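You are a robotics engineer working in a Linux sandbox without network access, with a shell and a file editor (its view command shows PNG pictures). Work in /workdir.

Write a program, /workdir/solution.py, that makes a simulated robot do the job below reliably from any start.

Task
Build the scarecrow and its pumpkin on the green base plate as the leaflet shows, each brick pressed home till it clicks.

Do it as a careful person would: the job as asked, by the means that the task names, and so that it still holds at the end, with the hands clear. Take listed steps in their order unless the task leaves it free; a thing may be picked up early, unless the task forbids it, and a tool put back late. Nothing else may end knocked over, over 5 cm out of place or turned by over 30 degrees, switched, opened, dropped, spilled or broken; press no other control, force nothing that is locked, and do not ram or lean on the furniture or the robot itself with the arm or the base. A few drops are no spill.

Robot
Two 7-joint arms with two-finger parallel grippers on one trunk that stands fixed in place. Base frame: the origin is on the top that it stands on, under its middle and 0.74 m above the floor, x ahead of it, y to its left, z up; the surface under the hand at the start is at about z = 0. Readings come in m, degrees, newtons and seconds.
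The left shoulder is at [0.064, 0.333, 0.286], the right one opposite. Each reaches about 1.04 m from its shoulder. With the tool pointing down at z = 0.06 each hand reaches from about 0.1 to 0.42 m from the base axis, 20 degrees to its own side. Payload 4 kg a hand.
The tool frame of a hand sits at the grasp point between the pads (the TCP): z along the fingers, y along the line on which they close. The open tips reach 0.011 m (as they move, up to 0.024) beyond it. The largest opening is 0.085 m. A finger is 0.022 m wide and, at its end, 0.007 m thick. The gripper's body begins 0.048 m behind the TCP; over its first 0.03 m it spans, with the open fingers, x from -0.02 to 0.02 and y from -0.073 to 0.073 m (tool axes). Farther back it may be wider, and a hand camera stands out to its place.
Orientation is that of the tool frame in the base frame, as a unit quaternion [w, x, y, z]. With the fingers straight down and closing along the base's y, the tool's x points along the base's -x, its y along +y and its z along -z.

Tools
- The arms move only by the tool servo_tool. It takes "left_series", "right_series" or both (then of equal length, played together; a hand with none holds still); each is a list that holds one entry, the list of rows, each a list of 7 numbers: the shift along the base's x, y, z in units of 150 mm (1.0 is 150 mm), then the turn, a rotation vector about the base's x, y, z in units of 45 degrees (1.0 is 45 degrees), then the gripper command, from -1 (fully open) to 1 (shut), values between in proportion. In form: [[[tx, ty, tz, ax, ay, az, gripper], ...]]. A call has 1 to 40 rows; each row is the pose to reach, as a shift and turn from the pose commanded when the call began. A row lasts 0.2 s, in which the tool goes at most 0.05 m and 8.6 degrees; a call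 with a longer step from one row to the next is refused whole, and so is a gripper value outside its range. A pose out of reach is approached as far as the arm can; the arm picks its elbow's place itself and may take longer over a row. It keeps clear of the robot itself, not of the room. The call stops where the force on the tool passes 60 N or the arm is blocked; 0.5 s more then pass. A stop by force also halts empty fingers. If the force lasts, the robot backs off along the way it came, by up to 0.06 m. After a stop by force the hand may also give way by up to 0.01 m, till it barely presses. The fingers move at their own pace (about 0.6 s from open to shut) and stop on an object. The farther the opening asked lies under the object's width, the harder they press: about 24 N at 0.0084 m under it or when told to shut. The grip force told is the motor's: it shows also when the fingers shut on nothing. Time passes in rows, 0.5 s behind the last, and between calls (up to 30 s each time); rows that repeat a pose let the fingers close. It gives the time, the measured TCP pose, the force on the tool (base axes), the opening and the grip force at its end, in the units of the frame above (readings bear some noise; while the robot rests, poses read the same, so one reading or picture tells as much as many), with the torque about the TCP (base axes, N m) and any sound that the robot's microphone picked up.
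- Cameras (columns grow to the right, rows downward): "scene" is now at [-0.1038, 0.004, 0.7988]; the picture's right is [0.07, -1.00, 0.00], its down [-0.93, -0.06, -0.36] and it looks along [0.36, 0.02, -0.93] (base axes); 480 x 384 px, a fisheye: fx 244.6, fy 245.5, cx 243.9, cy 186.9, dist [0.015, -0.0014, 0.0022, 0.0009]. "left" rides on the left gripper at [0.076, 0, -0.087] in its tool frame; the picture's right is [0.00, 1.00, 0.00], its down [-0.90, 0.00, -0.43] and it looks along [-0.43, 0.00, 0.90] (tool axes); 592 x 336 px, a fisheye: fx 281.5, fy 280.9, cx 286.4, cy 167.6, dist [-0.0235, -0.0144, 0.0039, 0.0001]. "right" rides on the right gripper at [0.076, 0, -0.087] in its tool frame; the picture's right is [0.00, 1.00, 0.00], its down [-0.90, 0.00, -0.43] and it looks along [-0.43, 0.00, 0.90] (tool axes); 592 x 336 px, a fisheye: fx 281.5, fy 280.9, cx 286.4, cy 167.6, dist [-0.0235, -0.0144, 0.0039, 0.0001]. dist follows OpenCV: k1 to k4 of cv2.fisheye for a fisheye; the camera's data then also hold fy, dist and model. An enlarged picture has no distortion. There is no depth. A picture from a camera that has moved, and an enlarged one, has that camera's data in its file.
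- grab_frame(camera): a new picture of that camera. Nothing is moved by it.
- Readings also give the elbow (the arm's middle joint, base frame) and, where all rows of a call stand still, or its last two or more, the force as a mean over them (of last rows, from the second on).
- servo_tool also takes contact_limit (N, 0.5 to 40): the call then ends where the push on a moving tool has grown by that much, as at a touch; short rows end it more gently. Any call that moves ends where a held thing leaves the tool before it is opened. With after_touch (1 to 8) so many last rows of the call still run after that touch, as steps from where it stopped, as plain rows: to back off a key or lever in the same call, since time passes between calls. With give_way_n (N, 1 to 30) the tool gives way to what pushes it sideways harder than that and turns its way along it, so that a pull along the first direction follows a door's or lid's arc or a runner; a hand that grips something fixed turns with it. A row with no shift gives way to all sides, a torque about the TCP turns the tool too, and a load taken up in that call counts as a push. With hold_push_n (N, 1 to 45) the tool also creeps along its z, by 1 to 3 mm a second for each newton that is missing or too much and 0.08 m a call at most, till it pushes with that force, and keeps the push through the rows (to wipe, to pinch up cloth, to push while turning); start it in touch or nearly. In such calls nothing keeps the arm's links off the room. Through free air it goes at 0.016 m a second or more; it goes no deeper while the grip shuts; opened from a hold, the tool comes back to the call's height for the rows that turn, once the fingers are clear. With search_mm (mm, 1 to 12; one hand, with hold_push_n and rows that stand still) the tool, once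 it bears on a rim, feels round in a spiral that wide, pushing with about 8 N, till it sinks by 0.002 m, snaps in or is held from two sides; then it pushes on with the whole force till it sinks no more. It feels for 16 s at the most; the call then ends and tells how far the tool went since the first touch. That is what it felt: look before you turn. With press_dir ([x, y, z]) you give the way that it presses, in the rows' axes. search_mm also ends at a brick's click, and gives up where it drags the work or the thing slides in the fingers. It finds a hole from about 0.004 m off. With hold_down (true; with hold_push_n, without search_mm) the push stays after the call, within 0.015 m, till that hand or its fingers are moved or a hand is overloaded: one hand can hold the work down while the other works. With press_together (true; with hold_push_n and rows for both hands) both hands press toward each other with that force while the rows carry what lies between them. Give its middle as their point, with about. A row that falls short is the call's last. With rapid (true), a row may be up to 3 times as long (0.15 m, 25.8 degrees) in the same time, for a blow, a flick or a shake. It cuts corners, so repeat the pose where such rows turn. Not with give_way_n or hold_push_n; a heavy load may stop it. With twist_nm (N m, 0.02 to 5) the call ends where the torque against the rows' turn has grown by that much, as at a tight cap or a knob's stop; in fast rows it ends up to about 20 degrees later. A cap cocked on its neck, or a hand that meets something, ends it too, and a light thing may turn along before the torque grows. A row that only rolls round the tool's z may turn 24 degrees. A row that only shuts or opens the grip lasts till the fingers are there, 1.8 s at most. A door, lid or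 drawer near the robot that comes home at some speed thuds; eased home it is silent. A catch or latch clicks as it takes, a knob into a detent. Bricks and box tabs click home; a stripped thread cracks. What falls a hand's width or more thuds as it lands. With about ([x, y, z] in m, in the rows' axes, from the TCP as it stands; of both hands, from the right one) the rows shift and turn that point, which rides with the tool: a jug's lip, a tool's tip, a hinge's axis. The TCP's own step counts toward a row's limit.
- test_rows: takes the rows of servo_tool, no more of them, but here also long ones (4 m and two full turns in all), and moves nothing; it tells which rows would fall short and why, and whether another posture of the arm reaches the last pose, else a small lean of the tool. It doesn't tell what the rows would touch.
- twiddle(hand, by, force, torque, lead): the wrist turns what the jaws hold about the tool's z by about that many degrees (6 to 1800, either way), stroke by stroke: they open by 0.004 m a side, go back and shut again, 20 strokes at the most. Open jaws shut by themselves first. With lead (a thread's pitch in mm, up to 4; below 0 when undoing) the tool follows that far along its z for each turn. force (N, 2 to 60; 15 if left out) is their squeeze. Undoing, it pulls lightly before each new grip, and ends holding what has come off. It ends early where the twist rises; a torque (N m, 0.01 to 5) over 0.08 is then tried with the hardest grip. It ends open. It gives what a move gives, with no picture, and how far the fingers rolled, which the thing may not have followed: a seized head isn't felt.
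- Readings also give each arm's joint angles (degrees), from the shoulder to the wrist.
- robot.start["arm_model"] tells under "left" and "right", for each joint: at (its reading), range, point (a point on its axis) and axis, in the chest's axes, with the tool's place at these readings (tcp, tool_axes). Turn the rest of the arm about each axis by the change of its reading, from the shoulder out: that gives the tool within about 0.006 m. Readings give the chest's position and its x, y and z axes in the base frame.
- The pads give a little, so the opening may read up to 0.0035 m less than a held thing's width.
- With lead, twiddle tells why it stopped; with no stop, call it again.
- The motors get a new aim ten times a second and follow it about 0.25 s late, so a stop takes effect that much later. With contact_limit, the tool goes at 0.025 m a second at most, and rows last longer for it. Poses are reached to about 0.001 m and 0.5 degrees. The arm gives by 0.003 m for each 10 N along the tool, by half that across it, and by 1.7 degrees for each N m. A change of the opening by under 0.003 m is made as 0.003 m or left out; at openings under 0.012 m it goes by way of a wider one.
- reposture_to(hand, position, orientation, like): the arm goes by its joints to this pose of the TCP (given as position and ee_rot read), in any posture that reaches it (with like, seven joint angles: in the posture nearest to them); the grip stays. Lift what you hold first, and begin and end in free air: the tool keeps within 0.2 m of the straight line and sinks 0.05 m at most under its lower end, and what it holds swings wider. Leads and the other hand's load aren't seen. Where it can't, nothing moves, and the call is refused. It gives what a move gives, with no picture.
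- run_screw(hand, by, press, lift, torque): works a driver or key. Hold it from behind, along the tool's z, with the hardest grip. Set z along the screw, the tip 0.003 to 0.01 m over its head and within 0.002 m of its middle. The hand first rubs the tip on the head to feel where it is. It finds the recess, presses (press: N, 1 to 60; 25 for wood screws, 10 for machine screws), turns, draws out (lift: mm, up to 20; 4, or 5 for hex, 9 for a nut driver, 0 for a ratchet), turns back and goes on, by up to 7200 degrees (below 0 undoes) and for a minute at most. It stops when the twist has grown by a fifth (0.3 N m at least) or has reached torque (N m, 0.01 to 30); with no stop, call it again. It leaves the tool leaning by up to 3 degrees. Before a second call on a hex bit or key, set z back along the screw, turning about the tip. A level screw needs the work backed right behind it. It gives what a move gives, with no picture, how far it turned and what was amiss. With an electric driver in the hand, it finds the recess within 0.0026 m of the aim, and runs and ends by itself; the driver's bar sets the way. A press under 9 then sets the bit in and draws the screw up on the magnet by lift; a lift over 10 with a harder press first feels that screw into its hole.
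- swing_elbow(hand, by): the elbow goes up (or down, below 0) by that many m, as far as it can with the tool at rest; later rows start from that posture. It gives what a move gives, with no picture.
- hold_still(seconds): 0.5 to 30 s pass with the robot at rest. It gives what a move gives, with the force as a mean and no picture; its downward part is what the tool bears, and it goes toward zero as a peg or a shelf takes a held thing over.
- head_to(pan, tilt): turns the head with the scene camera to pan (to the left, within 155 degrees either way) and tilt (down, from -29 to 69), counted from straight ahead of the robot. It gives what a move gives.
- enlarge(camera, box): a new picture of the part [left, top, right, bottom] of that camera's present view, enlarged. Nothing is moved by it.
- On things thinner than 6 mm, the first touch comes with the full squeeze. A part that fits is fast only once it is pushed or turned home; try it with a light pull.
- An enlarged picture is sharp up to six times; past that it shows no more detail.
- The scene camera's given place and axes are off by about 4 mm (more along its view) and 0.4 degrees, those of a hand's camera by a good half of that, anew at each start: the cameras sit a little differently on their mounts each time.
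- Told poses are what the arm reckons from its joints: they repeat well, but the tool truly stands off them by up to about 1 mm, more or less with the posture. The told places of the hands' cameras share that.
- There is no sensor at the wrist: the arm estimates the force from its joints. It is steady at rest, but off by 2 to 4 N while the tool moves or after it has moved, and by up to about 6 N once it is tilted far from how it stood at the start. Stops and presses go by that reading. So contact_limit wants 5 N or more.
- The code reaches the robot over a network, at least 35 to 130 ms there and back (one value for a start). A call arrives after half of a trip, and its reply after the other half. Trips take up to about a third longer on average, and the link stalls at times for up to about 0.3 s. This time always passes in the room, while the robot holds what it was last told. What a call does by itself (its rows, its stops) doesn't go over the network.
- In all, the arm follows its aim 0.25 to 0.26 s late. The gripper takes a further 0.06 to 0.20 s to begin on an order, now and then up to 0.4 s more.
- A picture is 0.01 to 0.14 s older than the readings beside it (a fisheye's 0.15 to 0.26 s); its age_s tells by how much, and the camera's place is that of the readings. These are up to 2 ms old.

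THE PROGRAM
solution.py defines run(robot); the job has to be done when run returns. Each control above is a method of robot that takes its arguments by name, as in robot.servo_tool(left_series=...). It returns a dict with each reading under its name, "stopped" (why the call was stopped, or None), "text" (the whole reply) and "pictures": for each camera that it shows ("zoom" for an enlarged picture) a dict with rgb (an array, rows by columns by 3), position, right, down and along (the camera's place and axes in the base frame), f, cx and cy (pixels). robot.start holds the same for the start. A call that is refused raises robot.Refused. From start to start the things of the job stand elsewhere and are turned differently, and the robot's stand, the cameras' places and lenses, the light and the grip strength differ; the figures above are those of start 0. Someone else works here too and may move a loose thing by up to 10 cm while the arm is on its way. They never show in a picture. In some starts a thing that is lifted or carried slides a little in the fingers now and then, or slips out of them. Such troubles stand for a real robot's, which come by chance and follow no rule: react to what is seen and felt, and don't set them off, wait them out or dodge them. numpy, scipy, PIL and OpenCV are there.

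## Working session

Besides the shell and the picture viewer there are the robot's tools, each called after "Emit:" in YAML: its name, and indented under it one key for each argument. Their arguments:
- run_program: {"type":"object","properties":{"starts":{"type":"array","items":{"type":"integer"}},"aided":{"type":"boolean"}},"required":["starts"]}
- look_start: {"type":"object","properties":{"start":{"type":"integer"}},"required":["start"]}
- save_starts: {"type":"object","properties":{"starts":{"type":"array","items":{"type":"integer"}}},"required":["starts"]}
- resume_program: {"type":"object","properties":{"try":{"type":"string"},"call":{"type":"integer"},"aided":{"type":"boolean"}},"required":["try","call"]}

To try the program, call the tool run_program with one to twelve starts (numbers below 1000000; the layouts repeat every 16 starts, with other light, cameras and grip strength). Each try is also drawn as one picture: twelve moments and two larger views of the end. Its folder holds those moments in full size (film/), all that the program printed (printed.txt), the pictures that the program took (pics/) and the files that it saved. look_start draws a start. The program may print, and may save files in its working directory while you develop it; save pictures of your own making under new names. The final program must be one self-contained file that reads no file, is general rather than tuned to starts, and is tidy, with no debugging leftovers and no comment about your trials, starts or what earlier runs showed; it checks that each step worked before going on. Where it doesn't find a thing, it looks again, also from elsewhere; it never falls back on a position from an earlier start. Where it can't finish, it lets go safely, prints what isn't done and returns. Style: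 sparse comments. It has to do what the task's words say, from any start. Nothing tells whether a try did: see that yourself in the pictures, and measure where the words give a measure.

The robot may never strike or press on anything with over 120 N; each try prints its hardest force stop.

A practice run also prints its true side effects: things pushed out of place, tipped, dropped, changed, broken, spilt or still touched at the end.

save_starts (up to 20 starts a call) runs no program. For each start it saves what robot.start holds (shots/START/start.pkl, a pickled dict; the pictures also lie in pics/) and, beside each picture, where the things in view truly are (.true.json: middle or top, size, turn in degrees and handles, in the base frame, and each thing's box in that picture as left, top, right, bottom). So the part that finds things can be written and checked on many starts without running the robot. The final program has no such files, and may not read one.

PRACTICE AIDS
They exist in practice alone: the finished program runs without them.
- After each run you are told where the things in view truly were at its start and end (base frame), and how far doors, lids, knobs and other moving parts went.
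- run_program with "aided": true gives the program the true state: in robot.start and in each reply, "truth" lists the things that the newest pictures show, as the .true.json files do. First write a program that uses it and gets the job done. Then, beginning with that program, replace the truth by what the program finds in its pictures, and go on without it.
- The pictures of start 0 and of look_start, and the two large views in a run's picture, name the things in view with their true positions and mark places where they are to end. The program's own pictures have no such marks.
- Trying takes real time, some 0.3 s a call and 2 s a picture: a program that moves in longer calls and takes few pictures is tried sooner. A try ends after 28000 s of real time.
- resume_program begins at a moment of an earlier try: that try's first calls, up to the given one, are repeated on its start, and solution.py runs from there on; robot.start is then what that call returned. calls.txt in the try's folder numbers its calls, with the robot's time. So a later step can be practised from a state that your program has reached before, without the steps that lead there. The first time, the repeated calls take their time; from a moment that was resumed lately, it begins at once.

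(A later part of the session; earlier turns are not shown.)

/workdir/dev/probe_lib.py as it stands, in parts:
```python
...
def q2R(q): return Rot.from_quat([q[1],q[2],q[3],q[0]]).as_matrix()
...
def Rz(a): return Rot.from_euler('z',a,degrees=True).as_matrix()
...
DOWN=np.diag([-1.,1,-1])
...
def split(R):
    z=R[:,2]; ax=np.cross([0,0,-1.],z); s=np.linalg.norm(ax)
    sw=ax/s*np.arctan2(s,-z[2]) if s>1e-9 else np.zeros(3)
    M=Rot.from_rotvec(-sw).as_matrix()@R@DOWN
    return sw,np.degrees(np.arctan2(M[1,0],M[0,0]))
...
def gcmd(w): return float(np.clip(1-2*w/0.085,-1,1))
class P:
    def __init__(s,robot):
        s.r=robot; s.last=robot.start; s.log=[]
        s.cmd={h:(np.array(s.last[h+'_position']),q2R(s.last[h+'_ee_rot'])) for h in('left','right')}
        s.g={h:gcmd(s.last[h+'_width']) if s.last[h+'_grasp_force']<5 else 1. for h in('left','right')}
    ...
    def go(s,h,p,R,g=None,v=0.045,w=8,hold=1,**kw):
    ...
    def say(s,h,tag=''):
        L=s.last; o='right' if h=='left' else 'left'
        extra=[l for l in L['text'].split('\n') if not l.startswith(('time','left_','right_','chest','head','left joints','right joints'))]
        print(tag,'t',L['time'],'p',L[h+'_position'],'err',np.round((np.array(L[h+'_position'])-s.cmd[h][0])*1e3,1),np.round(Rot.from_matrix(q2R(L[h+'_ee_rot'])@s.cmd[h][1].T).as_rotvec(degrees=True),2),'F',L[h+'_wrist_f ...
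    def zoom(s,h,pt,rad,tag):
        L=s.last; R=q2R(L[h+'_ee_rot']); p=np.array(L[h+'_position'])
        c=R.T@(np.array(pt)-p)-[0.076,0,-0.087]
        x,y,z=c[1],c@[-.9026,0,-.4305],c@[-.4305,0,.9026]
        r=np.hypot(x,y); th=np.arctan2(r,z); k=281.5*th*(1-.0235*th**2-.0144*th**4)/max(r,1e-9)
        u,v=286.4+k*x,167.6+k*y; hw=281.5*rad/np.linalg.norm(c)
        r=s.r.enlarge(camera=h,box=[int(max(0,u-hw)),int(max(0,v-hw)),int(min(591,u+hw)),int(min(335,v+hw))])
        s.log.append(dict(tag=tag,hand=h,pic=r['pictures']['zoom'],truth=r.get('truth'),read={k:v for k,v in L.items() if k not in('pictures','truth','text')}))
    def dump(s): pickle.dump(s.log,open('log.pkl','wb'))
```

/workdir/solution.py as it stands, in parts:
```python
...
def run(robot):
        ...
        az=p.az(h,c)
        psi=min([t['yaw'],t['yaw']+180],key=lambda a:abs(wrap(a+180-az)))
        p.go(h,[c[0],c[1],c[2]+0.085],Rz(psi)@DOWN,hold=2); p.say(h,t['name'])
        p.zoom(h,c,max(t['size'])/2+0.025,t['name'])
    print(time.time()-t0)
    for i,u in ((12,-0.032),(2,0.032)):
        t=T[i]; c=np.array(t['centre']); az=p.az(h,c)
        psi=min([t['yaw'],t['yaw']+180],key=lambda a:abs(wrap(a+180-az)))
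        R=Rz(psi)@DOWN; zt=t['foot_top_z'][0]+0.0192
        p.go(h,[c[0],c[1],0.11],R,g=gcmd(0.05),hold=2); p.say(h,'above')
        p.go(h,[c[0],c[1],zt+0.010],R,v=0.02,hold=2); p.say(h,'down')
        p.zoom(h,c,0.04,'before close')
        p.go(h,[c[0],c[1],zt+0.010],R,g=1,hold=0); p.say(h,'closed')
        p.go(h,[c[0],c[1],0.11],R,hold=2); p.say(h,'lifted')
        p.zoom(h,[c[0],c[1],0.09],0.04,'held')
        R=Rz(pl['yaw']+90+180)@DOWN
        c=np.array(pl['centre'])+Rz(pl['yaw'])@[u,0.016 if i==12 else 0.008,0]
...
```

View /tmp/a.png

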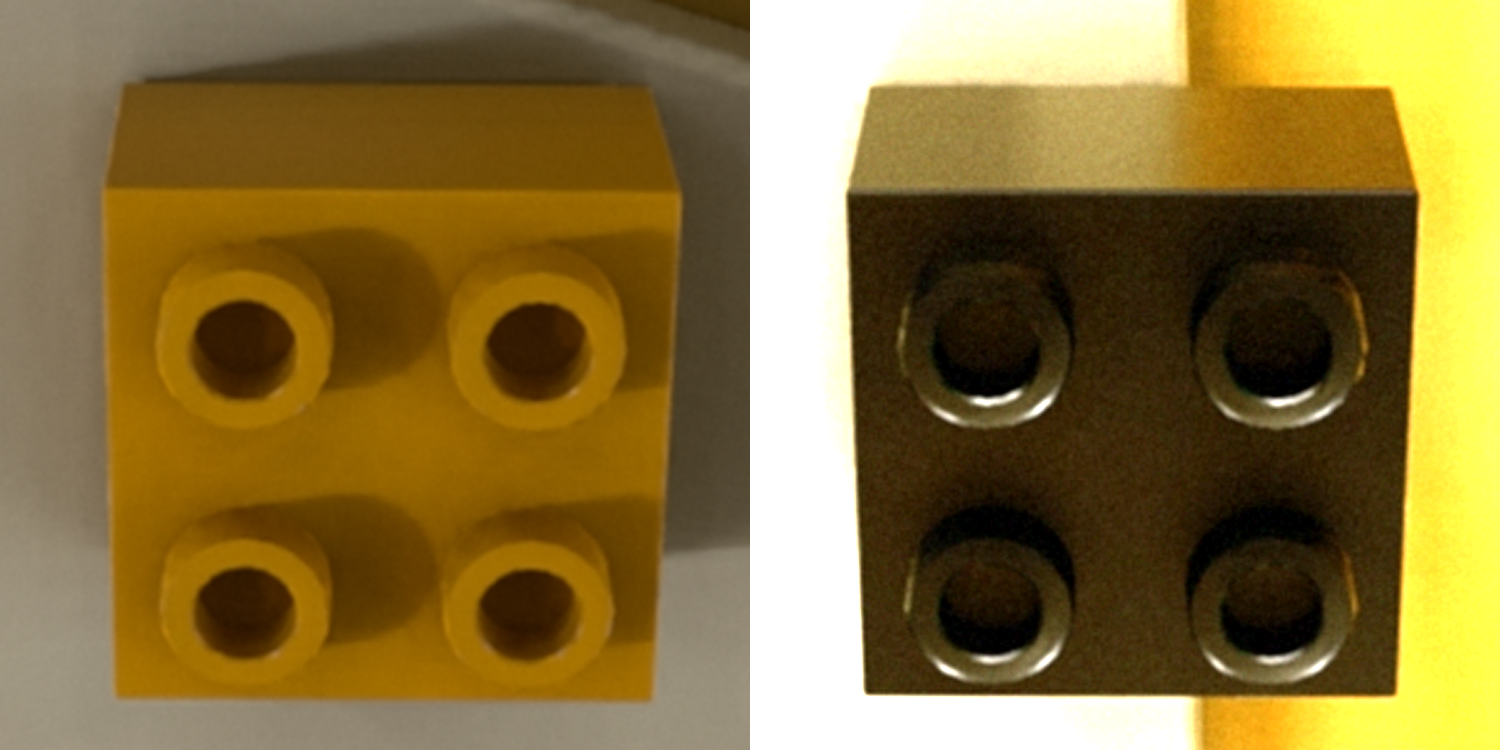

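```bash
mkdir -p /workdir/src; cd /workdir
cat > src/10_base.py <<'EOF'
"""Builds the brick scarecrow and its pumpkin on the green base plate."""
import itertools

import cv2
import numpy as np
from numpy.lib.stride_tricks import sliding_window_view
from scipy.spatial.transform import Rotation

PITCH = 0.016
BRICK_HEIGHT = 0.0192
PLATE_HEIGHT = 0.0064
STUD_HEIGHT = 0.0042
STUD_RADIUS = 0.0047
HOLE_RADIUS = 0.00285
WALL = 0.0016
BOARD_SIZE = (0.66, 0.21, 0.009)
BIN_SIZE = (0.23, 0.21, 0.075)
LEAFLET_WIDTH, LEAFLET_HEIGHT, LEAFLET_RUN = 0.42, 0.265, 0.135
X, Y, Z = np.eye(3)


class Trouble(Exception):
    """A step did not work; the caller may try another way."""


# ---------------------------------------------------------------- poses

def unit(v):
    return v / np.maximum(np.linalg.norm(v, axis=-1, keepdims=True), 1e-12)


def rotation(vector):
    return cv2.Rodrigues(np.asarray(vector, float))[0]


def rotation_vector(matrix):
    return Rotation.from_matrix(matrix[:3, :3]).as_rotvec()


def pose(position=(0, 0, 0), matrix=None):
    result = np.eye(4)
    result[:3, 3] = position
    if matrix is not None:
        result[:3, :3] = matrix
    return result


def shift(x=0.0, y=0.0, z=0.0):
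    return pose((x, y, z))


def turn(axis, degrees):
    return pose(matrix=rotation(axis * np.radians(degrees)))


def inverse(frame):
    return pose(-frame[:3, :3].T @ frame[:3, 3], frame[:3, :3].T)


def apply(frame, points):
    return np.asarray(points) @ frame[:3, :3].T + frame[:3, 3]


def difference(a, b):
    """Shift and rotation vector that lead from pose b to pose a."""
    return np.r_[a[:3, 3] - b[:3, 3], rotation_vector(a[:3, :3] @ b[:3, :3].T)]


def moved(frame, step):
    return pose(frame[:3, 3] + step[:3], rotation(step[3:]) @ frame[:3, :3])


def gap(a, b):
    """Distance in m and angle in degrees between two poses."""
    step = difference(a, b)
    return np.linalg.norm(step[:3]), np.degrees(np.linalg.norm(step[3:]))


def heading(frame):
    return np.degrees(np.arctan2(frame[1, 0], frame[0, 0]))


def lean(frame):
    return np.degrees(np.arccos(np.clip(frame[2, 2], -1, 1)))


def level(frame, z):
    return shift(frame[0, 3], frame[1, 3], z) @ turn(Z, heading(frame))


def wrap(degrees):
    return (degrees + 180) % 360 - 180


# ---------------------------------------------------------------- shapes

class Solid:
    """A box, or a cylinder along its z, about the origin of a frame."""

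    def __init__(self, frame, half, cylinder=False):
        self.frame, self.half, self.cylinder = frame, np.asarray(half, float), cylinder

    def placed(self, frame):
        return Solid(frame @ self.frame, self.half, self.cylinder)

    def grown(self, by):
        return Solid(self.frame, self.half + by, self.cylinder)

    def local(self, points):
        return (points - self.frame[:3, 3]) @ self.frame[:3, :3]

    def distance(self, points):
        p = np.abs(self.local(points))
        if self.cylinder:
            d = np.stack([np.hypot(p[..., 0], p[..., 1]) - self.half[0], p[..., 2] - self.half[2]], -1)
        else:
            d = p - self.half
        return np.linalg.norm(np.maximum(d, 0), axis=-1) + np.minimum(d.max(-1), 0)

    def hides(self, points, eye):
        p = self.local(points)
        ray = self.local(eye) - p
        ray[np.abs(ray) < 1e-9] = 1e-9
        a, b = (-self.half - p) / ray, (self.half - p) / ray
        enter, leave = np.minimum(a, b).max(1), np.maximum(a, b).min(1)
        if self.cylinder:
            square = (ray[:, :2] ** 2).sum(1)
            nearest = -(p[:, :2] * ray[:, :2]).sum(1) / square
            spread = nearest ** 2 - ((p[:, :2] ** 2).sum(1) - self.half[0] ** 2) / square
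            spread = np.sqrt(np.maximum(spread, 0))
            enter, leave = np.maximum(enter, nearest - spread), np.minimum(leave, nearest + spread)
        return (enter < leave) & (leave > 0) & (enter < 1)

    def corners(self):
        if self.cylinder:
            angles = np.radians(np.arange(0, 360, 30))
            signs = [(np.cos(a), np.sin(a), z) for a in angles for z in (-1, 1)]
        else:
            signs = list(itertools.product((-1, 1), repeat=3))
        return apply(self.frame, np.array(signs) * self.half)

    def surface(self, step):
        grids = [np.linspace(-1, 1, int(np.ceil(2 * h / step)) + 1) for h in self.half]
        p = np.stack(np.meshgrid(*grids), -1).reshape(-1, 3)
        p = p[np.abs(p).max(1) > 0.999]
        if self.cylinder:
            p[:, :2] = unit(p[:, :2]) * np.abs(p[:, :2]).max(1, keepdims=True)
        return apply(self.frame, p * self.half)


def block(xs, ys, zs, cylinder=False):
    spans = np.array([xs, ys, zs], float)
    return Solid(pose(spans.mean(1)), np.abs(spans[:, 1] - spans[:, 0]) / 2, cylinder)


def hidden(points, eye, solids):
    result = np.zeros(len(points), bool)
    for solid in solids:
        result |= solid.hides(points, eye)
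    return result


EDGE, HOLE, STUD, FLANK, INSIDE = range(5)


def line(a, b, step, sort=EDGE):
    """Samples of an edge: rows of point, direction and sort."""
    a, b = np.array(a, float), np.array(b, float)
    count = max(2, int(round(np.linalg.norm(b - a) / step)))
    points = a + (b - a) * ((np.arange(count) + 0.5) / count)[:, None]
    return np.c_[points, np.tile(unit(b - a), (count, 1)), np.full(count, sort)]


def polygon(corners, step, sort=EDGE):
    return np.vstack([line(a, b, step, sort) for a, b in zip(corners, np.roll(corners, -1, 0))])


def circle(centre, radius, count, sort):
    angles = (np.arange(count) + 0.5) * 2 * np.pi / count
    c, s, zero = np.cos(angles), np.sin(angles), np.zeros(count)
    return np.c_[centre + radius * np.c_[c, s, zero], -s, c, zero, np.full(count, sort)]


def rectangle(a, b, z):
    return np.array([(a, b, z), (-a, b, z), (-a, -b, z), (a, -b, z)])


class Shape:
    """Edges that show in pictures, and the solids that can hide them."""

    def __init__(self, edges, solids):
        self.edges, self.solids = edges, solids

    def seen_from(self, eye):
        edges = self.edges
        keep = ~hidden(edges[:, :3], eye, [s.grown(-0.00015) for s in self.solids])
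        flank = edges[:, 6] == FLANK
        if flank.any():
            points = edges[flank, :3]
            keep[flank] = np.abs((unit(points * [1, 1, 0]) * unit((eye - points) * [1, 1, 0])).sum(1)) < 0.09
        return edges[keep]

    def placed(self, frame):
        edges = self.edges[self.edges[:, 6] != FLANK]
        edges = np.c_[apply(frame, edges[:, :3]), edges[:, 3:6] @ frame[:3, :3].T, edges[:, 6]]
        return Shape(edges, [s.placed(frame) for s in self.solids])


class Kind:
    """A sort of brick. Its frame lies in the middle of its top face, x along its length."""

    def __init__(self, name, colour, length, width=2, height=BRICK_HEIGHT, cylinder=False):
        self.name, self.colour, self.height, self.cylinder = name, colour, height, cylinder
        self.a, self.b = length * PITCH / 2 - 0.0001, width * PITCH / 2 - 0.0001
        self.turns = (0, 90, 180, 270) if length == width else (0, 180)
        self.body = block((-self.a, self.a), (-self.b, self.b), (-height, 0), cylinder)
        self.hull = block((-self.a, self.a), (-self.b, self.b), (-height, STUD_HEIGHT), cylinder)
        self.studs = np.array([((i - (length - 1) / 2) * PITCH, (j - (width - 1) / 2) * PITCH, STUD_HEIGHT)
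                               for i in range(length) for j in range(width)])
        self.radius = np.hypot(self.a, self.b)
        self.skin = self.hull.surface(0.008)
        rims = [circle(s, HOLE_RADIUS, 14, HOLE) for s in self.studs]
        rims += [circle(s, STUD_RADIUS, 14, STUD) for s in self.studs]
        self.shape = Shape(np.vstack([self.outline(0.0015)] + rims), [self.body])
        self.sketch = Shape(self.outline(0.003 + self.a / 25), [self.body])

    def outline(self, step):
        a, b, h = self.a, self.b, self.height
        if self.cylinder:
            count = int(2 * np.pi * a / step)
            parts = [circle(Z * z, a, count, EDGE) for z in (0, -h)]
            parts += [line(p, p - Z * h, step, FLANK) for p in circle(Z * 0, a, 36, EDGE)[:, :3]]
        else:
            parts = [polygon(rectangle(a, b, z), step) for z in (0, -h)]
            parts += [line(p, p - Z * h, step) for p in rectangle(a, b, 0)]
        return np.vstack(parts)

    def nearest_twin(self, frame, wanted):
        """The pose of the same brick, by its symmetry, that is closest to the wanted one."""
        return min((frame @ turn(Z, t) for t in self.turns), key=lambda f: gap(f, wanted)[1])


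BASE = Kind("green base plate", "green", 8, 6, PLATE_HEIGHT)
FOOT = Kind("brown 2x3 brick", "brown", 3)
LEG = Kind("blue 2x2 brick", "blue", 2)
HIPS = Kind("blue 2x6 brick", "blue", 6)
CHEST = Kind("red 2x4 brick", "red", 4)
ARMS = Kind("red 2x8 brick", "red", 8)
HAND = Kind("yellow 2x2 brick", "yellow", 2)
ROUND = Kind("orange round brick", "orange", 2, cylinder=True)
BRIM = Kind("black 2x4 plate", "black", 4, height=PLATE_HEIGHT)
HAT = Kind("black 2x2 brick", "black", 2)
KINDS = (BASE, FOOT, LEG, HIPS, CHEST, ARMS, HAND, ROUND, BRIM, HAT)
EOF
cat > src/20_vision.py <<'EOF'


# ---------------------------------------------------------------- pictures

class View:
    """A distortion-free picture with the pose of its camera."""

    def __init__(self, rgb, frame, f, cx, cy):
        self.rgb, self.frame, self.f, self.centre = rgb, frame, f, np.array([cx, cy])
        self.eye = frame[:3, 3]
        self.smooth = cv2.GaussianBlur(rgb.astype(np.float32), (0, 0), 0.8)
        self.screens = []

    def project(self, points):
        p = (points - self.eye) @ self.frame[:3, :3]
        return self.f * p[..., :2] / np.maximum(p[..., 2:], 1e-3) + self.centre

    def rays(self, pixels):
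        flat = (np.asarray(pixels, float) - self.centre) / self.f
        return np.concatenate([flat, np.ones_like(flat[..., :1])], -1) @ self.frame[:3, :3].T

    def on_plane(self, pixels, z):
        rays = self.rays(pixels)
        return self.eye + rays * (z - self.eye[2]) / np.minimum(rays[..., 2:], -1e-3)

    def contains(self, pixels, margin=2):
        return ((pixels > margin) & (pixels < np.array(self.rgb.shape[1::-1]) - 1 - margin)).all(-1)

    def shows(self, points):
        return self.contains(self.project(points)) & ~hidden(points, self.eye, self.screens)

    def grain(self, point):
        """Metres per pixel at a point."""
        return (point - self.eye) @ self.frame[:3, 2] / self.f

    def sample(self, image, pixels):
        pixels = pixels.astype(np.float32)
        return cv2.remap(image, pixels[..., 0], pixels[..., 1], cv2.INTER_LINEAR, borderMode=cv2.BORDER_REPLICATE)

    def patch(self, point, grain, half):
        """The view turned toward a point and resampled to a given grain."""
        along = unit(point - self.eye)
        right = unit(np.cross(self.frame[:3, 1], along))
        frame = pose(self.eye, np.c_[right, np.cross(along, right), along])
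        f = np.linalg.norm(point - self.eye) / grain
        grid = (np.mgrid[-half:half + 1, -half:half + 1][::-1].transpose(1, 2, 0)) / f
        points = self.eye + np.dstack([grid, np.ones(grid.shape[:2])]) @ frame[:3, :3].T
        source = self.rgb.astype(np.float32)
        if grain > 1.3 * self.grain(point):
            source = cv2.GaussianBlur(source, (0, 0), 0.4 * grain / self.grain(point))
        result = View(self.sample(source, self.project(points)), frame, f, half, half)
        result.screens = self.screens
        return result


def camera_frame(picture):
    u, _, vt = np.linalg.svd(np.array([picture["right"], picture["down"], picture["along"]]).T)
    return pose(picture["position"], u @ vt)


def edge_offsets(view, frame, edges, reach):
    """For each edge sample: pixel, normal, offset to the best edge nearby, and that edge's clearness."""
    points = apply(frame, edges[:, :3])
    pixels = view.project(points)
    along = view.project(points + edges[:, 3:6] @ frame[:3, :3].T * 1e-4) - pixels
    along = unit(along)
    normal = np.c_[along[:, 1], -along[:, 0]]
    steps = np.arange(-int(reach) - 3, int(reach) + 4)
    grid = pixels[:, None] + steps[:, None] * normal[:, None]
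    strips = [view.sample(view.smooth, grid + side * along[:, None]) for side in (-1.2, 0, 1.2)]
    profile = sum(strips) / 3
    slope = (profile[:, 2:] - profile[:, :-2]) / 2
    across = np.linalg.norm(slope, axis=2)
    lengthwise = np.linalg.norm(strips[2] - strips[0], axis=2)[:, 1:-1] / 2.4
    clear = np.maximum(across - 1.2 * lengthwise, 0) / (np.linalg.norm(profile[:, 1:-1], axis=2) + 25)
    clear = clear ** 2 / (clear ** 2 + 0.014 ** 2)
    holes = edges[:, 6] == HOLE
    clear[holes] *= slope[holes].sum(2) < 0
    peak = (across[:, 1:-1] >= across[:, :-2]) & (across[:, 1:-1] > across[:, 2:])
    merit = peak * clear[:, 1:-1] * np.exp(-0.5 * (steps[2:-2] / (0.7 * reach)) ** 2)
    rows, best = np.arange(len(edges)), merit.argmax(1) + 1
    before, at, after = (across[rows, best + k] for k in (-1, 0, 1))
    offset = steps[1:-1][best] + 0.5 * (before - after) / np.minimum(before - 2 * at + after, -1e-6)
    return pixels, normal, offset, clear[rows, best] * peak[rows, best - 1]


class Fit:
    """A shape's pose, brought onto the edges of a picture."""

    def __init__(self, view, shape, guess, slack, reach=0.002):
        self.view, self.shape, self.frame = view, shape, guess
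        self.support = np.zeros(5)
        self.shown = 0.0
        grain = view.grain(guess[:3, 3])
        self.tight = max(0.7, 0.00015 / grain)
        stiffness = np.diag(1 / np.r_[slack[:3], np.radians(slack[3:])] ** 2)
        reach = max(reach / grain, 2.5)
        for span in np.r_[np.geomspace(reach, 2.5 * self.tight, 5), 2.5 * self.tight]:
            edges = self.visible_edges()
            if len(edges) < 20:
                return
            pixels, normal, offset, clear = edge_offsets(view, self.frame, edges, span)
            targets = pixels + normal * offset[:, None]
            weight = clear * np.where(edges[:, 6] == STUD, 0.3, 1.0)
            for scale in (0.6 * span, 0.35 * span, 0.25 * span):
                points = apply(self.frame, edges[:, :3])
                error = ((targets - view.project(points)) * normal).sum(1)
                depth = (points - view.eye) @ view.frame[:3, 2]
                slant = -((pixels - view.centre) * normal).sum(1)
                pull = np.c_[view.f * normal, slant] / depth[:, None] @ view.frame[:3, :3].T
                jacobian = np.c_[pull, np.cross(points - self.frame[:3, 3], pull)]
                w = weight / (1 + (error / scale) ** 2) ** 2 / (3 * scale) ** 2
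                self.information = jacobian.T @ (jacobian * w[:, None])
                force = jacobian.T @ (w * error) + stiffness @ difference(guess, self.frame)
                self.frame = moved(self.frame, np.linalg.solve(self.information + stiffness, force))
        self.measure()

    def visible_edges(self):
        edges = self.shape.seen_from(apply(inverse(self.frame), self.view.eye))
        shown = self.view.shows(apply(self.frame, edges[:, :3]))
        self.shown = shown.mean()
        return edges[shown]

    def measure(self):
        edges = self.visible_edges()
        if len(edges) >= 20:
            _, _, offset, clear = edge_offsets(self.view, self.frame, edges, 2.5 * self.tight)
            hit = clear * np.exp(-0.5 * (offset / (1.3 * self.tight)) ** 2)
            sorts = np.where(edges[:, 6] == FLANK, EDGE, edges[:, 6])
            self.support = np.array([hit[sorts == s].sum() / max((sorts == s).sum(), 8) for s in range(5)])
EOF
cat > dev/common.py <<'EOF'
import sys,glob,pickle,time,json
def load(*parts):
    g={}
    for f in sorted(glob.glob('/workdir/src/*.py')):
        if not parts or any(f.split('/')[-1].startswith(str(p)) for p in parts):
            exec(compile(open(f).read(),f,'exec'),g)
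    return g
NAMES={'green base plate':'BASE','brown two-by-three brick':'FOOT','blue two-by-two brick':'LEG','blue two-by-six brick':'HIPS','red two-by-four brick':'CHEST','red two-by-eight brick':'ARMS','yellow two-by-two brick':'HAND','orange round brick':'ROUND','black two-by-four building plate':'BRIM','black two-by-two brick':'HAT'}
EOF
cat > /tmp/t.py <<'EOF'
import sys; sys.path.insert(0,'/workdir/dev')
from common import *
globals().update(load(10,20))
L=pickle.load(open('/workdir/runs/005_start8/log.pkl','rb'))
np.set_printoptions(precision=2,suppress=True,linewidth=200)
ims=[]
for l in L[:14]:
    p=l['pic']; v=View(p['rgb'],camera_frame(p),p['f'],p['cx'],p['cy'])
    name='green base plate' if l['tag']=='plate' else l['tag']; k=globals()[NAMES[name]]
    c=v.on_plane([296,296],0.02)
    t=min([t for t in l['truth'] if t['name']==name],key=lambda t:np.linalg.norm(c-t['centre']))
    g=shift(*t['centre'][:2],t['foot_top_z'][0]+k.height)@turn(Z,t['yaw'])
    t0=time.time()
    f=Fit(v,k.shape,g,[.01,.01,.01,10,10,10],0.003)
    f=Fit(v,k.shape,f.frame,[.01,.01,.01,10,10,10],0.001)
    d=difference(f.frame,g)
    e=f.visible_edges(); px,n,off,cl=edge_offsets(v,f.frame,e,3)
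    gr=v.grain(g[:3,3])*1e3
    print('%-20s'%k.name,d[:3]*1e3,np.degrees(d[3:]),f.support[:3],'bias mm',np.array([np.average(off[e[:,6]==s],weights=cl[e[:,6]==s])*gr for s in (0,1,2)]),'sd',np.sqrt(np.diag(np.linalg.inv(f.information)))[:3]*1e3,'%.2fs'%(time.time()-t0))
    im=cv2.resize(p['rgb'][...,::-1],None,fx=2,fy=2,interpolation=cv2.INTER_CUBIC)
    for a,b in zip(px,cl): cv2.circle(im,tuple(int(round(x)) for x in (a*2+.5)*16),16,(255,255*b,255*(1-b)),-1,cv2.LINE_AA,4)
    ims.append(im[280:900,280:900])
cv2.imwrite('/tmp/a.png',np.hstack([ims[i] for i in (5,6,12)]))
EOF
python3 /tmp/t.py
```

```text
green base plate     [-0.11 -1.39 -4.72] [-0.02  0.76  0.52] [0.78 0.84 0.79] bias mm [ 0.18  0.02 -0.01] sd [0.04 0.03 0.1 ] 0.07sTraceback (most recent call last):
  File "/tmp/t.py", line 21, in <module>
    for a,b in zip(px,cl): cv2.circle(im,tuple(int(round(x)) for x in (a*2+.5)*16),16,(255,255*b,255*(1-b)),-1,cv2.LINE_AA,4)
                           ~~~~~~~~~~^^^^^^^^^^^^^^^^^^^^^^^^^^^^^^^^^^^^^^^^^^^^^^^^^^^^^^^^^^^^^^^^^^^^^^^^^^^^^^^^^^^^^^^^
cv2.error: OpenCV(4.12.0) :-1: error: (-5:Bad argument) in function 'circle'
> Overload resolution failed:
>  - Scalar value for argument 'color' is not numeric
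>  - Scalar value for argument 'color' is not numeric
```

View /tmp/a.png

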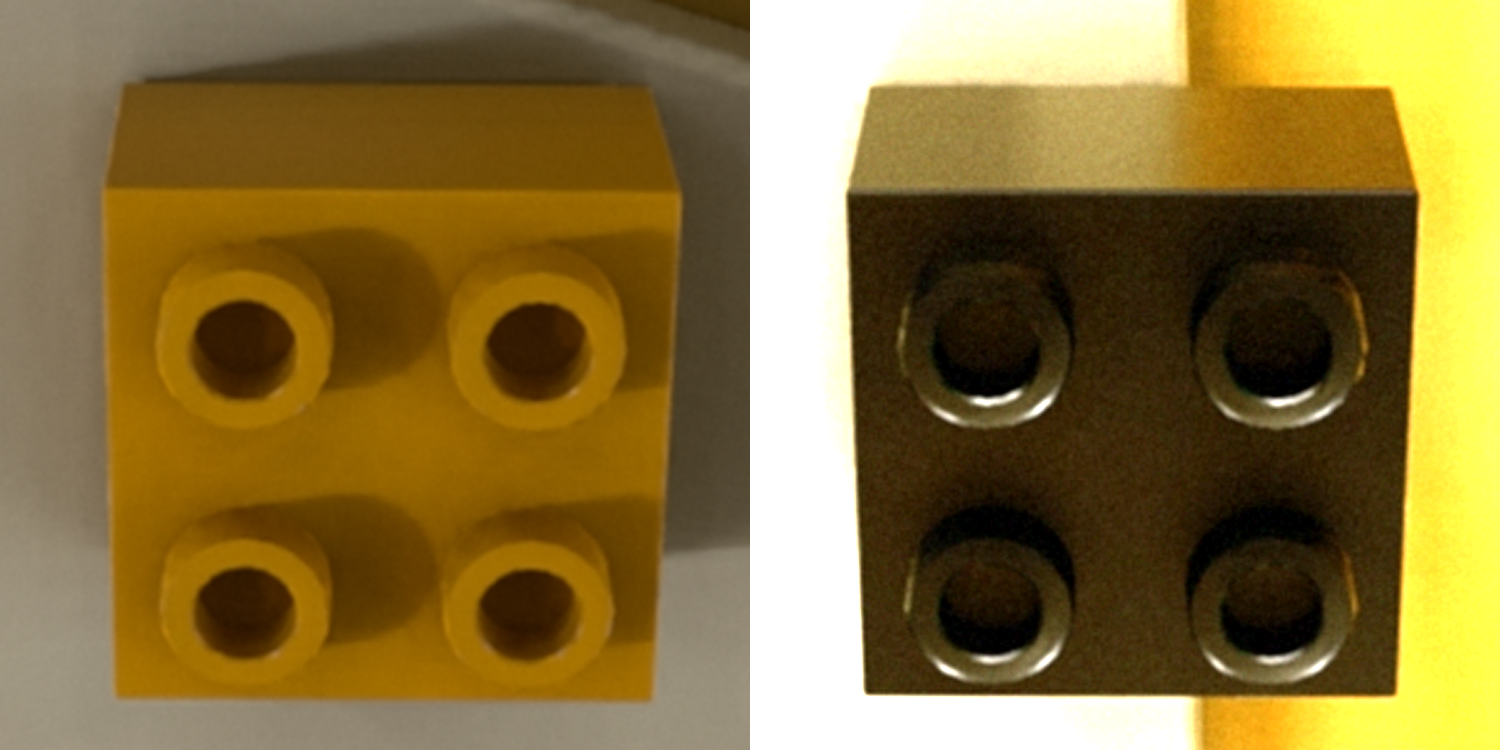

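```bash
cd /workdir; sed -i 's/(255,255\*b,255\*(1-b))/(255,int(255*b),int(255*(1-b)))/' /tmp/t.py; python3 /tmp/t.py
```

```text
green base plate     [-0.11 -1.39 -4.72] [-0.02  0.76  0.52] [0.78 0.84 0.79] bias mm [ 0.18  0.02 -0.01] sd [0.04 0.03 0.1 ] 0.06s
green base plate     [ 1.75  0.08 -4.98] [-0.22 -0.11  0.44] [0.8  0.85 0.78] bias mm [ 0.2   0.1  -0.01] sd [0.03 0.04 0.09] 0.06s
green base plate     [ 0.6   1.67 -4.94] [ 0.08 -0.74  0.42] [0.71 0.86 0.81] bias mm [0.22 0.06 0.01] sd [0.04 0.03 0.1 ] 0.06s
green base plate     [ 1.17  1.78 -5.15] [ 0.12 -0.86  0.44] [0.81 0.84 0.82] bias mm [ 0.15  0.08 -0.02] sd [0.04 0.03 0.14] 0.07s
green base plate     [-1.15 -0.34 -5.31] [0.25 0.26 0.52] [0.81 0.86 0.76] bias mm [ 0.12  0.1  -0.07] sd [0.03 0.04 0.12] 0.07s
brown 2x3 brick      [-1.29 -1.34 -5.83] [0.12 0.62 0.25] [0.81 0.83 0.64] bias mm [-0.02 -0.05 -0.03] sd [0.13 0.04 0.27] 0.02s
black 2x2 brick      [-1.7  -1.47 -6.31] [ 0.   -0.22 -0.04] [0.96 0.47 0.68] bias mm [-0.01 -0.13  0.  ] sd [0.12 0.04 0.28] 0.02s
black 2x4 plate      [-0.77 -1.05 -6.09] [0.32 0.95 0.14] [0.92 0.58 0.55] bias mm [-0.01 -0.12 -0.  ] sd [0.11 0.04 0.28] 0.02s
red 2x4 brick        [-0.47 -1.35 -6.12] [-0.13  0.78  0.04] [0.87 0.83 0.65] bias mm [-0.01 -0.04 -0.03] sd [0.1  0.03 0.23] 0.02s
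yellow 2x2 brick     [ 2.27 -0.26 -6.05] [-0.48 -0.07 -0.49] [0.94 0.8  0.63] bias mm [-0.01 -0.07 -0.03] sd [0.06 0.12 0.31] 0.02s
blue 2x2 brick       [-0.56 -1.08 -5.96] [0.24 0.04 0.38] [0.94 0.78 0.8 ] bias mm [ 0.   -0.09  0.01] sd [0.13 0.04 0.29] 0.02s
red 2x8 brick        [-0.02 -0.92 -4.99] [ 1.01  1.02 -0.5 ] [0.76 0.85 0.74] bias mm [ 0.08  0.   -0.03] sd [0.09 0.04 0.25] 0.03s
orange round brick   [-0.35 -0.91 -4.46] [0.56 0.89 0.4 ] [0.68 0.96 0.81] bias mm [ 0.08 -0.03  0.05] sd [0.16 0.09 0.44] 0.02s
yellow 2x2 brick     [-0.96 -0.81 -5.65] [-0.33  0.42  0.32] [0.79 0.89 0.57] bias mm [ 0.03 -0.01 -0.06] sd [0.17 0.13 0.28] 0.02s
```

View /tmp/a.png

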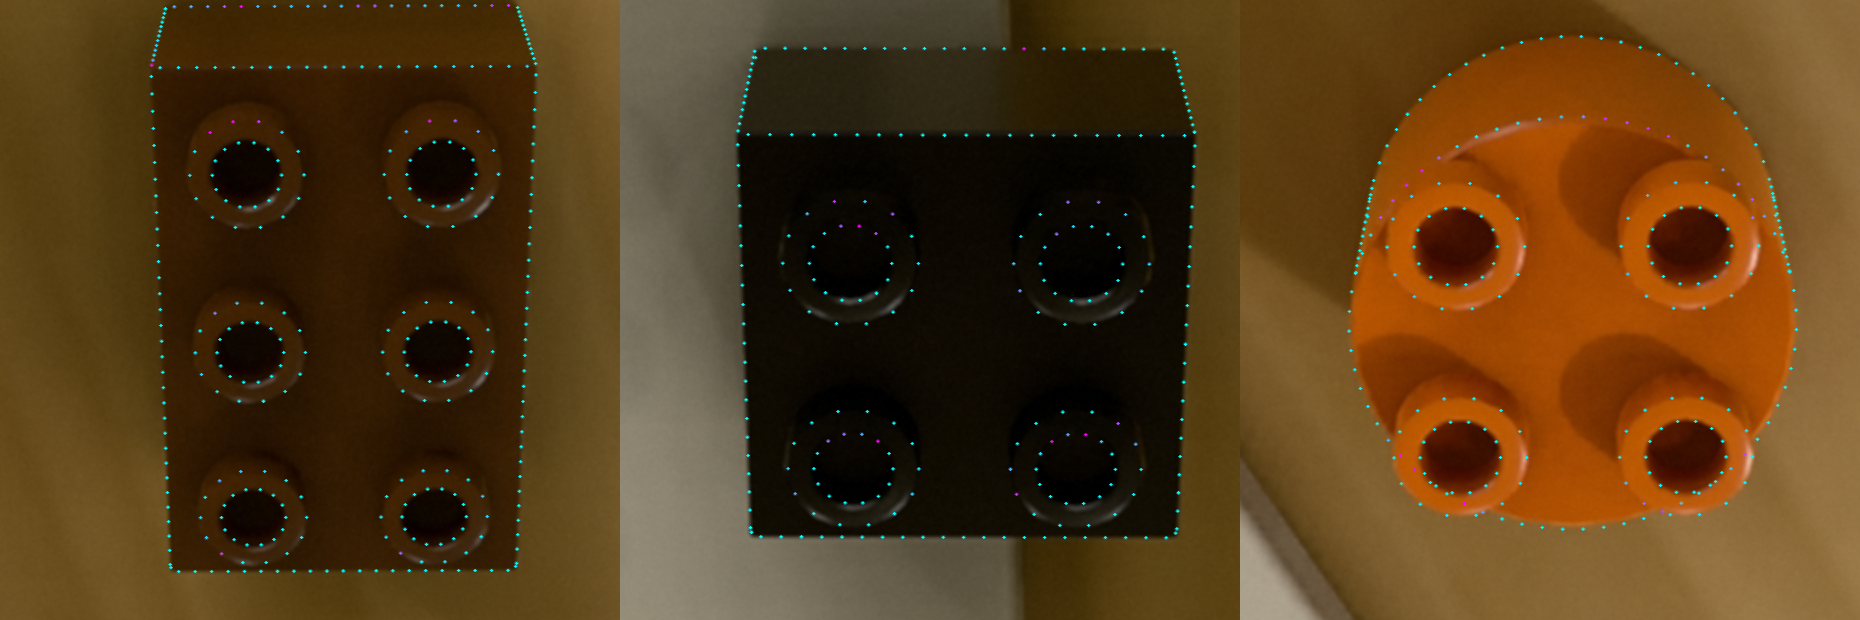

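```bash
cd /workdir; cat > /tmp/t2.py <<'EOF'
import sys; sys.path.insert(0,'/workdir/dev')
from common import *
import numpy as np
from scipy.optimize import least_squares
L=pickle.load(open('/workdir/runs/005_start8/log.pkl','rb'))
np.set_printoptions(precision=3,suppress=True,linewidth=200)
src=open('/workdir/src/10_base.py').read()+open('/workdir/src/20_vision.py').read()
def mk(x):
    g={}; s=src.replace('STUD_HEIGHT = 0.0042','STUD_HEIGHT = %f'%(x[0]/1e3)).replace('HOLE_RADIUS = 0.00285','HOLE_RADIUS = %f'%(x[1]/1e3)).replace('- 0.0001,','- %f,'%(x[2]/1e3)).replace('/ 2 - 0.0001','/ 2 - %f'%(x[2]/1e3)).replace('BRICK_HEIGHT = 0.0192','BRICK_HEIGHT = %f'%(x[3]/1e3)).replace('PLATE_HEIGHT = 0.0064','PLATE_HEIGHT = %f'%(x[4]/1e3))
    exec(s,g); return g
def ev(x,show=False):
    G=mk(x); out=[]
    for l in L[:14]:
        p=l['pic']; v=G['View'](p['rgb'],G['camera_frame'](p),p['f'],p['cx'],p['cy'])
        name='green base plate' if l['tag']=='plate' else l['tag']; k=G[NAMES[name]]
        c=v.on_plane([296,296],0.02)
        t=min([t for t in l['truth'] if t['name']==name],key=lambda t:np.linalg.norm(c-t['centre']))
        g=G['shift'](*t['centre'][:2],t['foot_top_z'][0]+k.height-.005)@G['turn'](G['Z'],t['yaw'])
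        f=G['Fit'](v,k.shape,g,[.01,.01,.01,10,10,10],0.003)
        f=G['Fit'](v,k.shape,f.frame,[.01,.01,.01,10,10,10],0.001)
        d=G['difference'](f.frame,g)
        tl=v.frame[:3,:3].T@f.frame[:3,2]; tl0=v.frame[:3,2-0:3].T
        out.append([f.support[0],f.support[1],d[2]*1e3,*np.degrees(v.frame[:3,:3].T@d[3:])[:2]])
    out=np.array(out)
    if show: print(out)
    return out
x=np.array([4.2,2.85,.1,19.2,6.4])
for it in range(2):
  for i,vals in ((2,[.1,.15,.2,.25,.3,.35]),(0,[3.6,3.8,4,4.2,4.4,4.6,4.8]),(1,[2.75,2.8,2.85,2.9,3.0]),(3,[18.8,19,19.2,19.4]),(4,[6,6.4,6.8])):
    r=[]
    for v_ in vals:
        y=x.copy(); y[i]=v_; o=ev(y); r.append(o[:,:2].mean())
        if it: print(i,v_,o[:5].mean(0),o[5:12].mean(0))
    x[i]=vals[int(np.argmax(r))]
print(x); ev(x,True)
EOF
python3 /tmp/t2.py
```

```text
2 0.1 [ 0.785  0.848  0.375 -0.589  0.28 ] [ 0.877  0.735 -0.649 -0.475 -0.188]
2 0.15 [ 0.801  0.864  0.52  -0.535  0.27 ] [ 0.888  0.775 -0.19  -0.43  -0.162]
2 0.2 [ 0.814  0.876  0.659 -0.486  0.258] [ 0.899  0.808  0.267 -0.366 -0.113]
2 0.25 [ 0.825  0.884  0.793 -0.439  0.243] [ 0.909  0.83   0.719 -0.301 -0.08 ]
2 0.3 [ 0.838  0.89   0.921 -0.398  0.233] [ 0.914  0.843  1.158 -0.245 -0.081]
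2 0.35 [ 0.844  0.893  1.047 -0.367  0.224] [ 0.917  0.844  1.584 -0.187 -0.078]
0 3.6 [ 0.771  0.881  1.395 -0.361  0.22 ] [ 0.892  0.818  1.778  0.207 -0.107]
0 3.8 [ 0.808  0.887  1.259 -0.375  0.218] [ 0.91   0.839  1.71   0.077 -0.105]
0 4 [ 0.83   0.892  1.149 -0.372  0.22 ] [ 0.919  0.848  1.644 -0.072 -0.097]
0 4.2 [ 0.844  0.893  1.047 -0.367  0.224] [ 0.917  0.844  1.584 -0.187 -0.078]
0 4.4 [ 0.845  0.89   0.945 -0.39   0.231] [ 0.911  0.824  1.533 -0.31  -0.052]
0 4.6 [ 0.837  0.884  0.826 -0.442  0.237] [ 0.902  0.791  1.487 -0.437 -0.042]
0 4.8 [ 0.823  0.877  0.673 -0.518  0.239] [ 0.892  0.747  1.453 -0.546 -0.038]
1 2.75 [ 0.829  0.928  1.115 -0.429  0.254] [ 0.923  0.71   1.651 -0.067 -0.034]
1 2.8 [ 0.828  0.924  1.148 -0.399  0.239] [ 0.921  0.792  1.65  -0.1   -0.055]
1 2.85 [ 0.83   0.892  1.149 -0.372  0.22 ] [ 0.919  0.848  1.644 -0.072 -0.097]
1 2.9 [ 0.834  0.842  1.114 -0.358  0.188] [ 0.917  0.859  1.639 -0.003 -0.127]
1 3.0 [ 0.836  0.707  1.001 -0.305  0.127] [ 0.922  0.748  1.652  0.026 -0.17 ]
3 18.8 [ 0.83   0.892  1.149 -0.372  0.22 ] [ 0.918  0.848  1.862 -0.001 -0.102]
3 19 [ 0.83   0.892  1.149 -0.372  0.22 ] [ 0.919  0.848  1.644 -0.072 -0.097]
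3 19.2 [ 0.83   0.892  1.149 -0.372  0.22 ] [ 0.918  0.848  1.432 -0.145 -0.09 ]
3 19.4 [ 0.83   0.892  1.149 -0.372  0.22 ] [ 0.915  0.847  1.235 -0.217 -0.086]
4 6 [ 0.83   0.892  1.149 -0.372  0.22 ] [ 0.918  0.848  1.862 -0.001 -0.102]
4 6.4 [ 0.825  0.892  0.75  -0.371  0.221] [ 0.921  0.847  1.8    0.002 -0.092]
4 6.8 [ 0.818  0.892  0.35  -0.371  0.223] [ 0.922  0.844  1.73   0.002 -0.076]
[ 4.    2.85  0.35 18.8   6.  ]
[[ 0.846  0.892  1.399 -0.485  0.197]
 [ 0.762  0.894  1.139 -0.177  0.222]
 [ 0.79   0.893  1.119 -0.476  0.229]
 [ 0.892  0.884  1.238 -0.461  0.274]
 [ 0.86   0.898  0.849 -0.262  0.178]
 [ 0.824  0.974  1.925 -0.079  0.2  ]
 [ 0.963  0.609  1.781  0.266  0.088]
 [ 0.944  0.694  1.926 -0.1   -0.15 ]
 [ 0.942  0.959  1.567  0.029  0.157]
 [ 0.921  0.919  1.983 -0.166 -0.166]
 [ 0.944  0.914  2.055  0.085 -0.053]
 [ 0.889  0.868  1.799 -0.039 -0.791]
 [ 0.679  0.955  2.026 -0.033  0.1  ]
 [ 0.751  0.955  2.374 -0.162 -0.007]]
```

```bash
cd /workdir; sed -i 's|length \* PITCH / 2 - 0.0001, width \* PITCH / 2 - 0.0001|length * PITCH / 2 - PLAY, width * PITCH / 2 - PLAY|; s|^WALL = 0.0016|PLAY = 0.00028\nWALL = 0.0016|' src/10_base.py
cat >> src/10_base.py <<'EOF'


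# ---------------------------------------------------------------- the hand

FULL_OPENING = 0.085
CAMERA_MOUNT = pose((0.0757, 0, -0.087), np.array([Y, (-0.9026, 0, -0.4305), (-0.4305, 0, 0.9026)]).T)


def tip_reach(opening):
    """How far the finger tips stand beyond the TCP."""
    return np.sqrt(0.0575 ** 2 - (0.037 - (FULL_OPENING - opening) / 2) ** 2) - 0.033


def finger_solids(opening):
    y, tip = opening / 2, tip_reach(opening)
    solids = []
    for s in (-1, 1):
        solids += [block((-0.011, 0.011), (s * y, s * (y + 0.0075)), (tip - 0.038, tip)),
                   block((-0.008, 0.008), (s * y, s * (y + 0.015)), (tip - 0.038, tip - 0.016)),
                   block((-0.014, 0.014), (s * y, s * (y + 0.025)), (tip - 0.046, tip - 0.034)),
                   block((-0.02, 0.02), (s * y, s * (y + 0.036)), (-0.048, tip - 0.044))]
    return solids + [block((-0.02, 0.02), (-0.073, 0.073), (-0.095, -0.048))]
EOF
cat > dev/probe2.py <<'EOF'
def look(p,h,pt,rad,tag,w=None):
    p.zoom(h,pt,rad,tag); c=p.log[-1]['pic']
    cf=camera_frame(c); tool=cf@inverse(CAMERA_MOUNT)
    cf=cf@CAL
    v=View(c['rgb'],cf,c['f'],c['cx'],c['cy'])
    v.screens=[s.placed(tool).grown(0.0005) for s in finger_solids(p.last[h+'_width'])]
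    return v,tool
def fit2(v,sh,g,sl=(.005,.005,.005,5,5,5),r=0.003):
    f=Fit(v,sh,g,sl,r); return Fit(v,sh,f.frame,sl,0.001)
def goT(p,h,T,**k): return p.go(h,T[:3,3],T[:3,:3],**k)
def cmdT(p,h): return pose(*p.cmd[h])
def f3(d): return np.round(np.r_[d[:3]*1e3,np.degrees(d[3:])],2)
CAL=np.eye(4)
FLIP=pose(matrix=DOWN)
def calibrate(p,h,g,psis):
    global CAL
    from scipy.optimize import least_squares
    obs=[]
    for psi in psis:
        p.go(h,[g[0,3],g[1,3],0.11],Rz(psi)@DOWN,hold=2)
        v,tool=look(p,h,g[:3,3],0.085,'plate'); f=fit2(v,BASE.shape,shift(z=-.004)@g,r=.004); obs.append((v.frame,inverse(v.frame)@f.frame))
    def res(x):
        C=moved(np.eye(4),x[:6]); G=shift(x[6],x[7],0.0154)@turn(Z,x[8])
        return np.r_[np.concatenate([difference(a@C@b,G)/[3e-4,3e-4,3e-4,.004,.004,.002] for a,b in obs]),x[:3]/.004,x[3:6]/.005]
    s=least_squares(res,[0]*6+[g[0,3],g[1,3],heading(g)],x_scale=[1e-3]*8+[.1]); print('cal',f3(s.x[:6]),np.round(s.fun,1))
    CAL=moved(np.eye(4),s.x[:6]); return shift(s.x[6],s.x[7],0.0154)@turn(Z,s.x[8])
EOF
cat src/10_base.py src/20_vision.py dev/probe_lib.py dev/probe2.py > solution.py; cat >> solution.py <<'EOF'
def run(robot):
    np.set_printoptions(suppress=True,linewidth=200)
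    p=P(robot); T=robot.start['truth']; h='right'
    pl=T[0]; G=shift(*pl['centre'][:2],0.0154)@turn(Z,pl['yaw'])
    p.go('left',[0.42,0.12,0.33],Rz(90)@DOWN,g=gcmd(0.032))
    p.go(h,[0.3,-0.2,0.27],Rot.from_euler('x',70,degrees=True).as_matrix()@Rz(-90)@DOWN)
    p.zoom(h,[0.42,0.12,0.43],0.15,'hand')
    p.go('left',[0.42,0.12,0.33],Rz(0)@DOWN,g=gcmd(0.045))
    p.zoom(h,[0.42,0.12,0.43],0.15,'hand')
    p.go('left',[0.35,0.5,0.4],Rz(60)@DOWN)
    p.go(h,[0.4,-0.1,0.2],Rz(-180)@DOWN)
    G=calibrate(p,h,G,(-180,-90,-230))
    t=T[2]; c=np.array(t['centre']); B=shift(c[0],c[1],0.0192)@turn(Z,t['yaw']+180)
    goT(p,h,B@shift(z=0.08)@FLIP,g=gcmd(0.046),hold=2)
    v,tool=look(p,h,c,0.05,'brick'); f=fit2(v,FOOT.shape,B); print('brick',f3(difference(f.frame,B)),f.support); B=f.frame
    B=level(B,0.0192)
    goT(p,h,B@shift(z=0.010)@FLIP,v=0.02,hold=2); goT(p,h,B@shift(z=0.010)@FLIP,g=1,hold=0); p.say(h,'closed')
    v,tool=look(p,h,c,0.04,'closed'); f=fit2(v,FOOT.shape,B); print('closed',f3(difference(f.frame,B)),f.support)
    H=inverse(tool)@f.frame; print('H',f3(difference(H,inverse(shift(z=0.010)@FLIP))))
    goT(p,h,B@shift(z=0.08)@FLIP)
    S=G@shift(0.032,0.008,0.0192)@turn(Z,270)
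    goT(p,h,shift(z=0.06)@S@inverse(H))
    goT(p,h,shift(z=0.012)@S@inverse(H),hold=2)
    def measure(tag):
        nonlocal G,H
        v,tool=look(p,h,S[:3,3]-[0,0,0.005],0.055,tag)
        f=fit2(v,FOOT.shape,tool@H,r=0.0015); H=inverse(tool)@f.frame
        v.screens.append(FOOT.hull.placed(f.frame).grown(0.001))
        g=fit2(v,BASE.shape,G,r=0.002); G=g.frame
        S2=G@shift(0.032,0.008,0.0192)@turn(Z,270)
        L=p.last; told=pose(L[h+'_position'],q2R(L[h+'_ee_rot']))
        print(tag,'brick-seat',f3(difference(f.frame,S2)),'H',f3(difference(H,inverse(shift(z=0.010)@FLIP))),'plate',f3(difference(G,S)),'cam-cmd',f3(difference(tool,cmdT(p,h))),'told-cmd',f3(difference(told,cmdT(p,h))),np.round(f.support[:2],2),np.round(g.support[:2],2))
        return difference(S2,f.frame)
    for k in range(3):
        d=measure('hover'); d[2]+=0.008
        goT(p,h,moved(cmdT(p,h),d),hold=2)
    d=measure('hover'); A=cmdT(p,h)
    for dx,dy in ((1.6,0),(1.2,0),(0.8,0),(0.4,0),(0,0),(0,1.2),(0,0.8),(0,0.4)):
        goT(p,h,shift(dx/1e3,dy/1e3)@A,hold=1)
        goT(p,h,shift(dx/1e3,dy/1e3,-0.010)@A,v=0.001,hold=0,contact_limit=5); p.say(h,f'touch {dx} {dy}')
        measure('   ')
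        goT(p,h,shift(z=0.006)@cmdT(p,h),hold=0); p.say(h,'  up')
    goT(p,h,A,hold=1)
    for k in range(9):
        goT(p,h,shift(z=-0.005-0.002*k)@A,v=0.002,hold=1); p.say(h,'push')
    measure('pushed')
    goT(p,h,shift(z=-0.008)@A,hold=1); p.say(h,'relax')
    goT(p,h,cmdT(p,h),g=gcmd(0.045),hold=0); p.say(h,'open')
    measure('open')
    goT(p,h,shift(z=0.05)@A)
    p.dump()
EOF
sed -i "s/L\['stopped'\] or '',extra or ''/[e[:90] for e in extra] or ''/" solution.py dev/probe_lib.py
```

```text
(no output)
```

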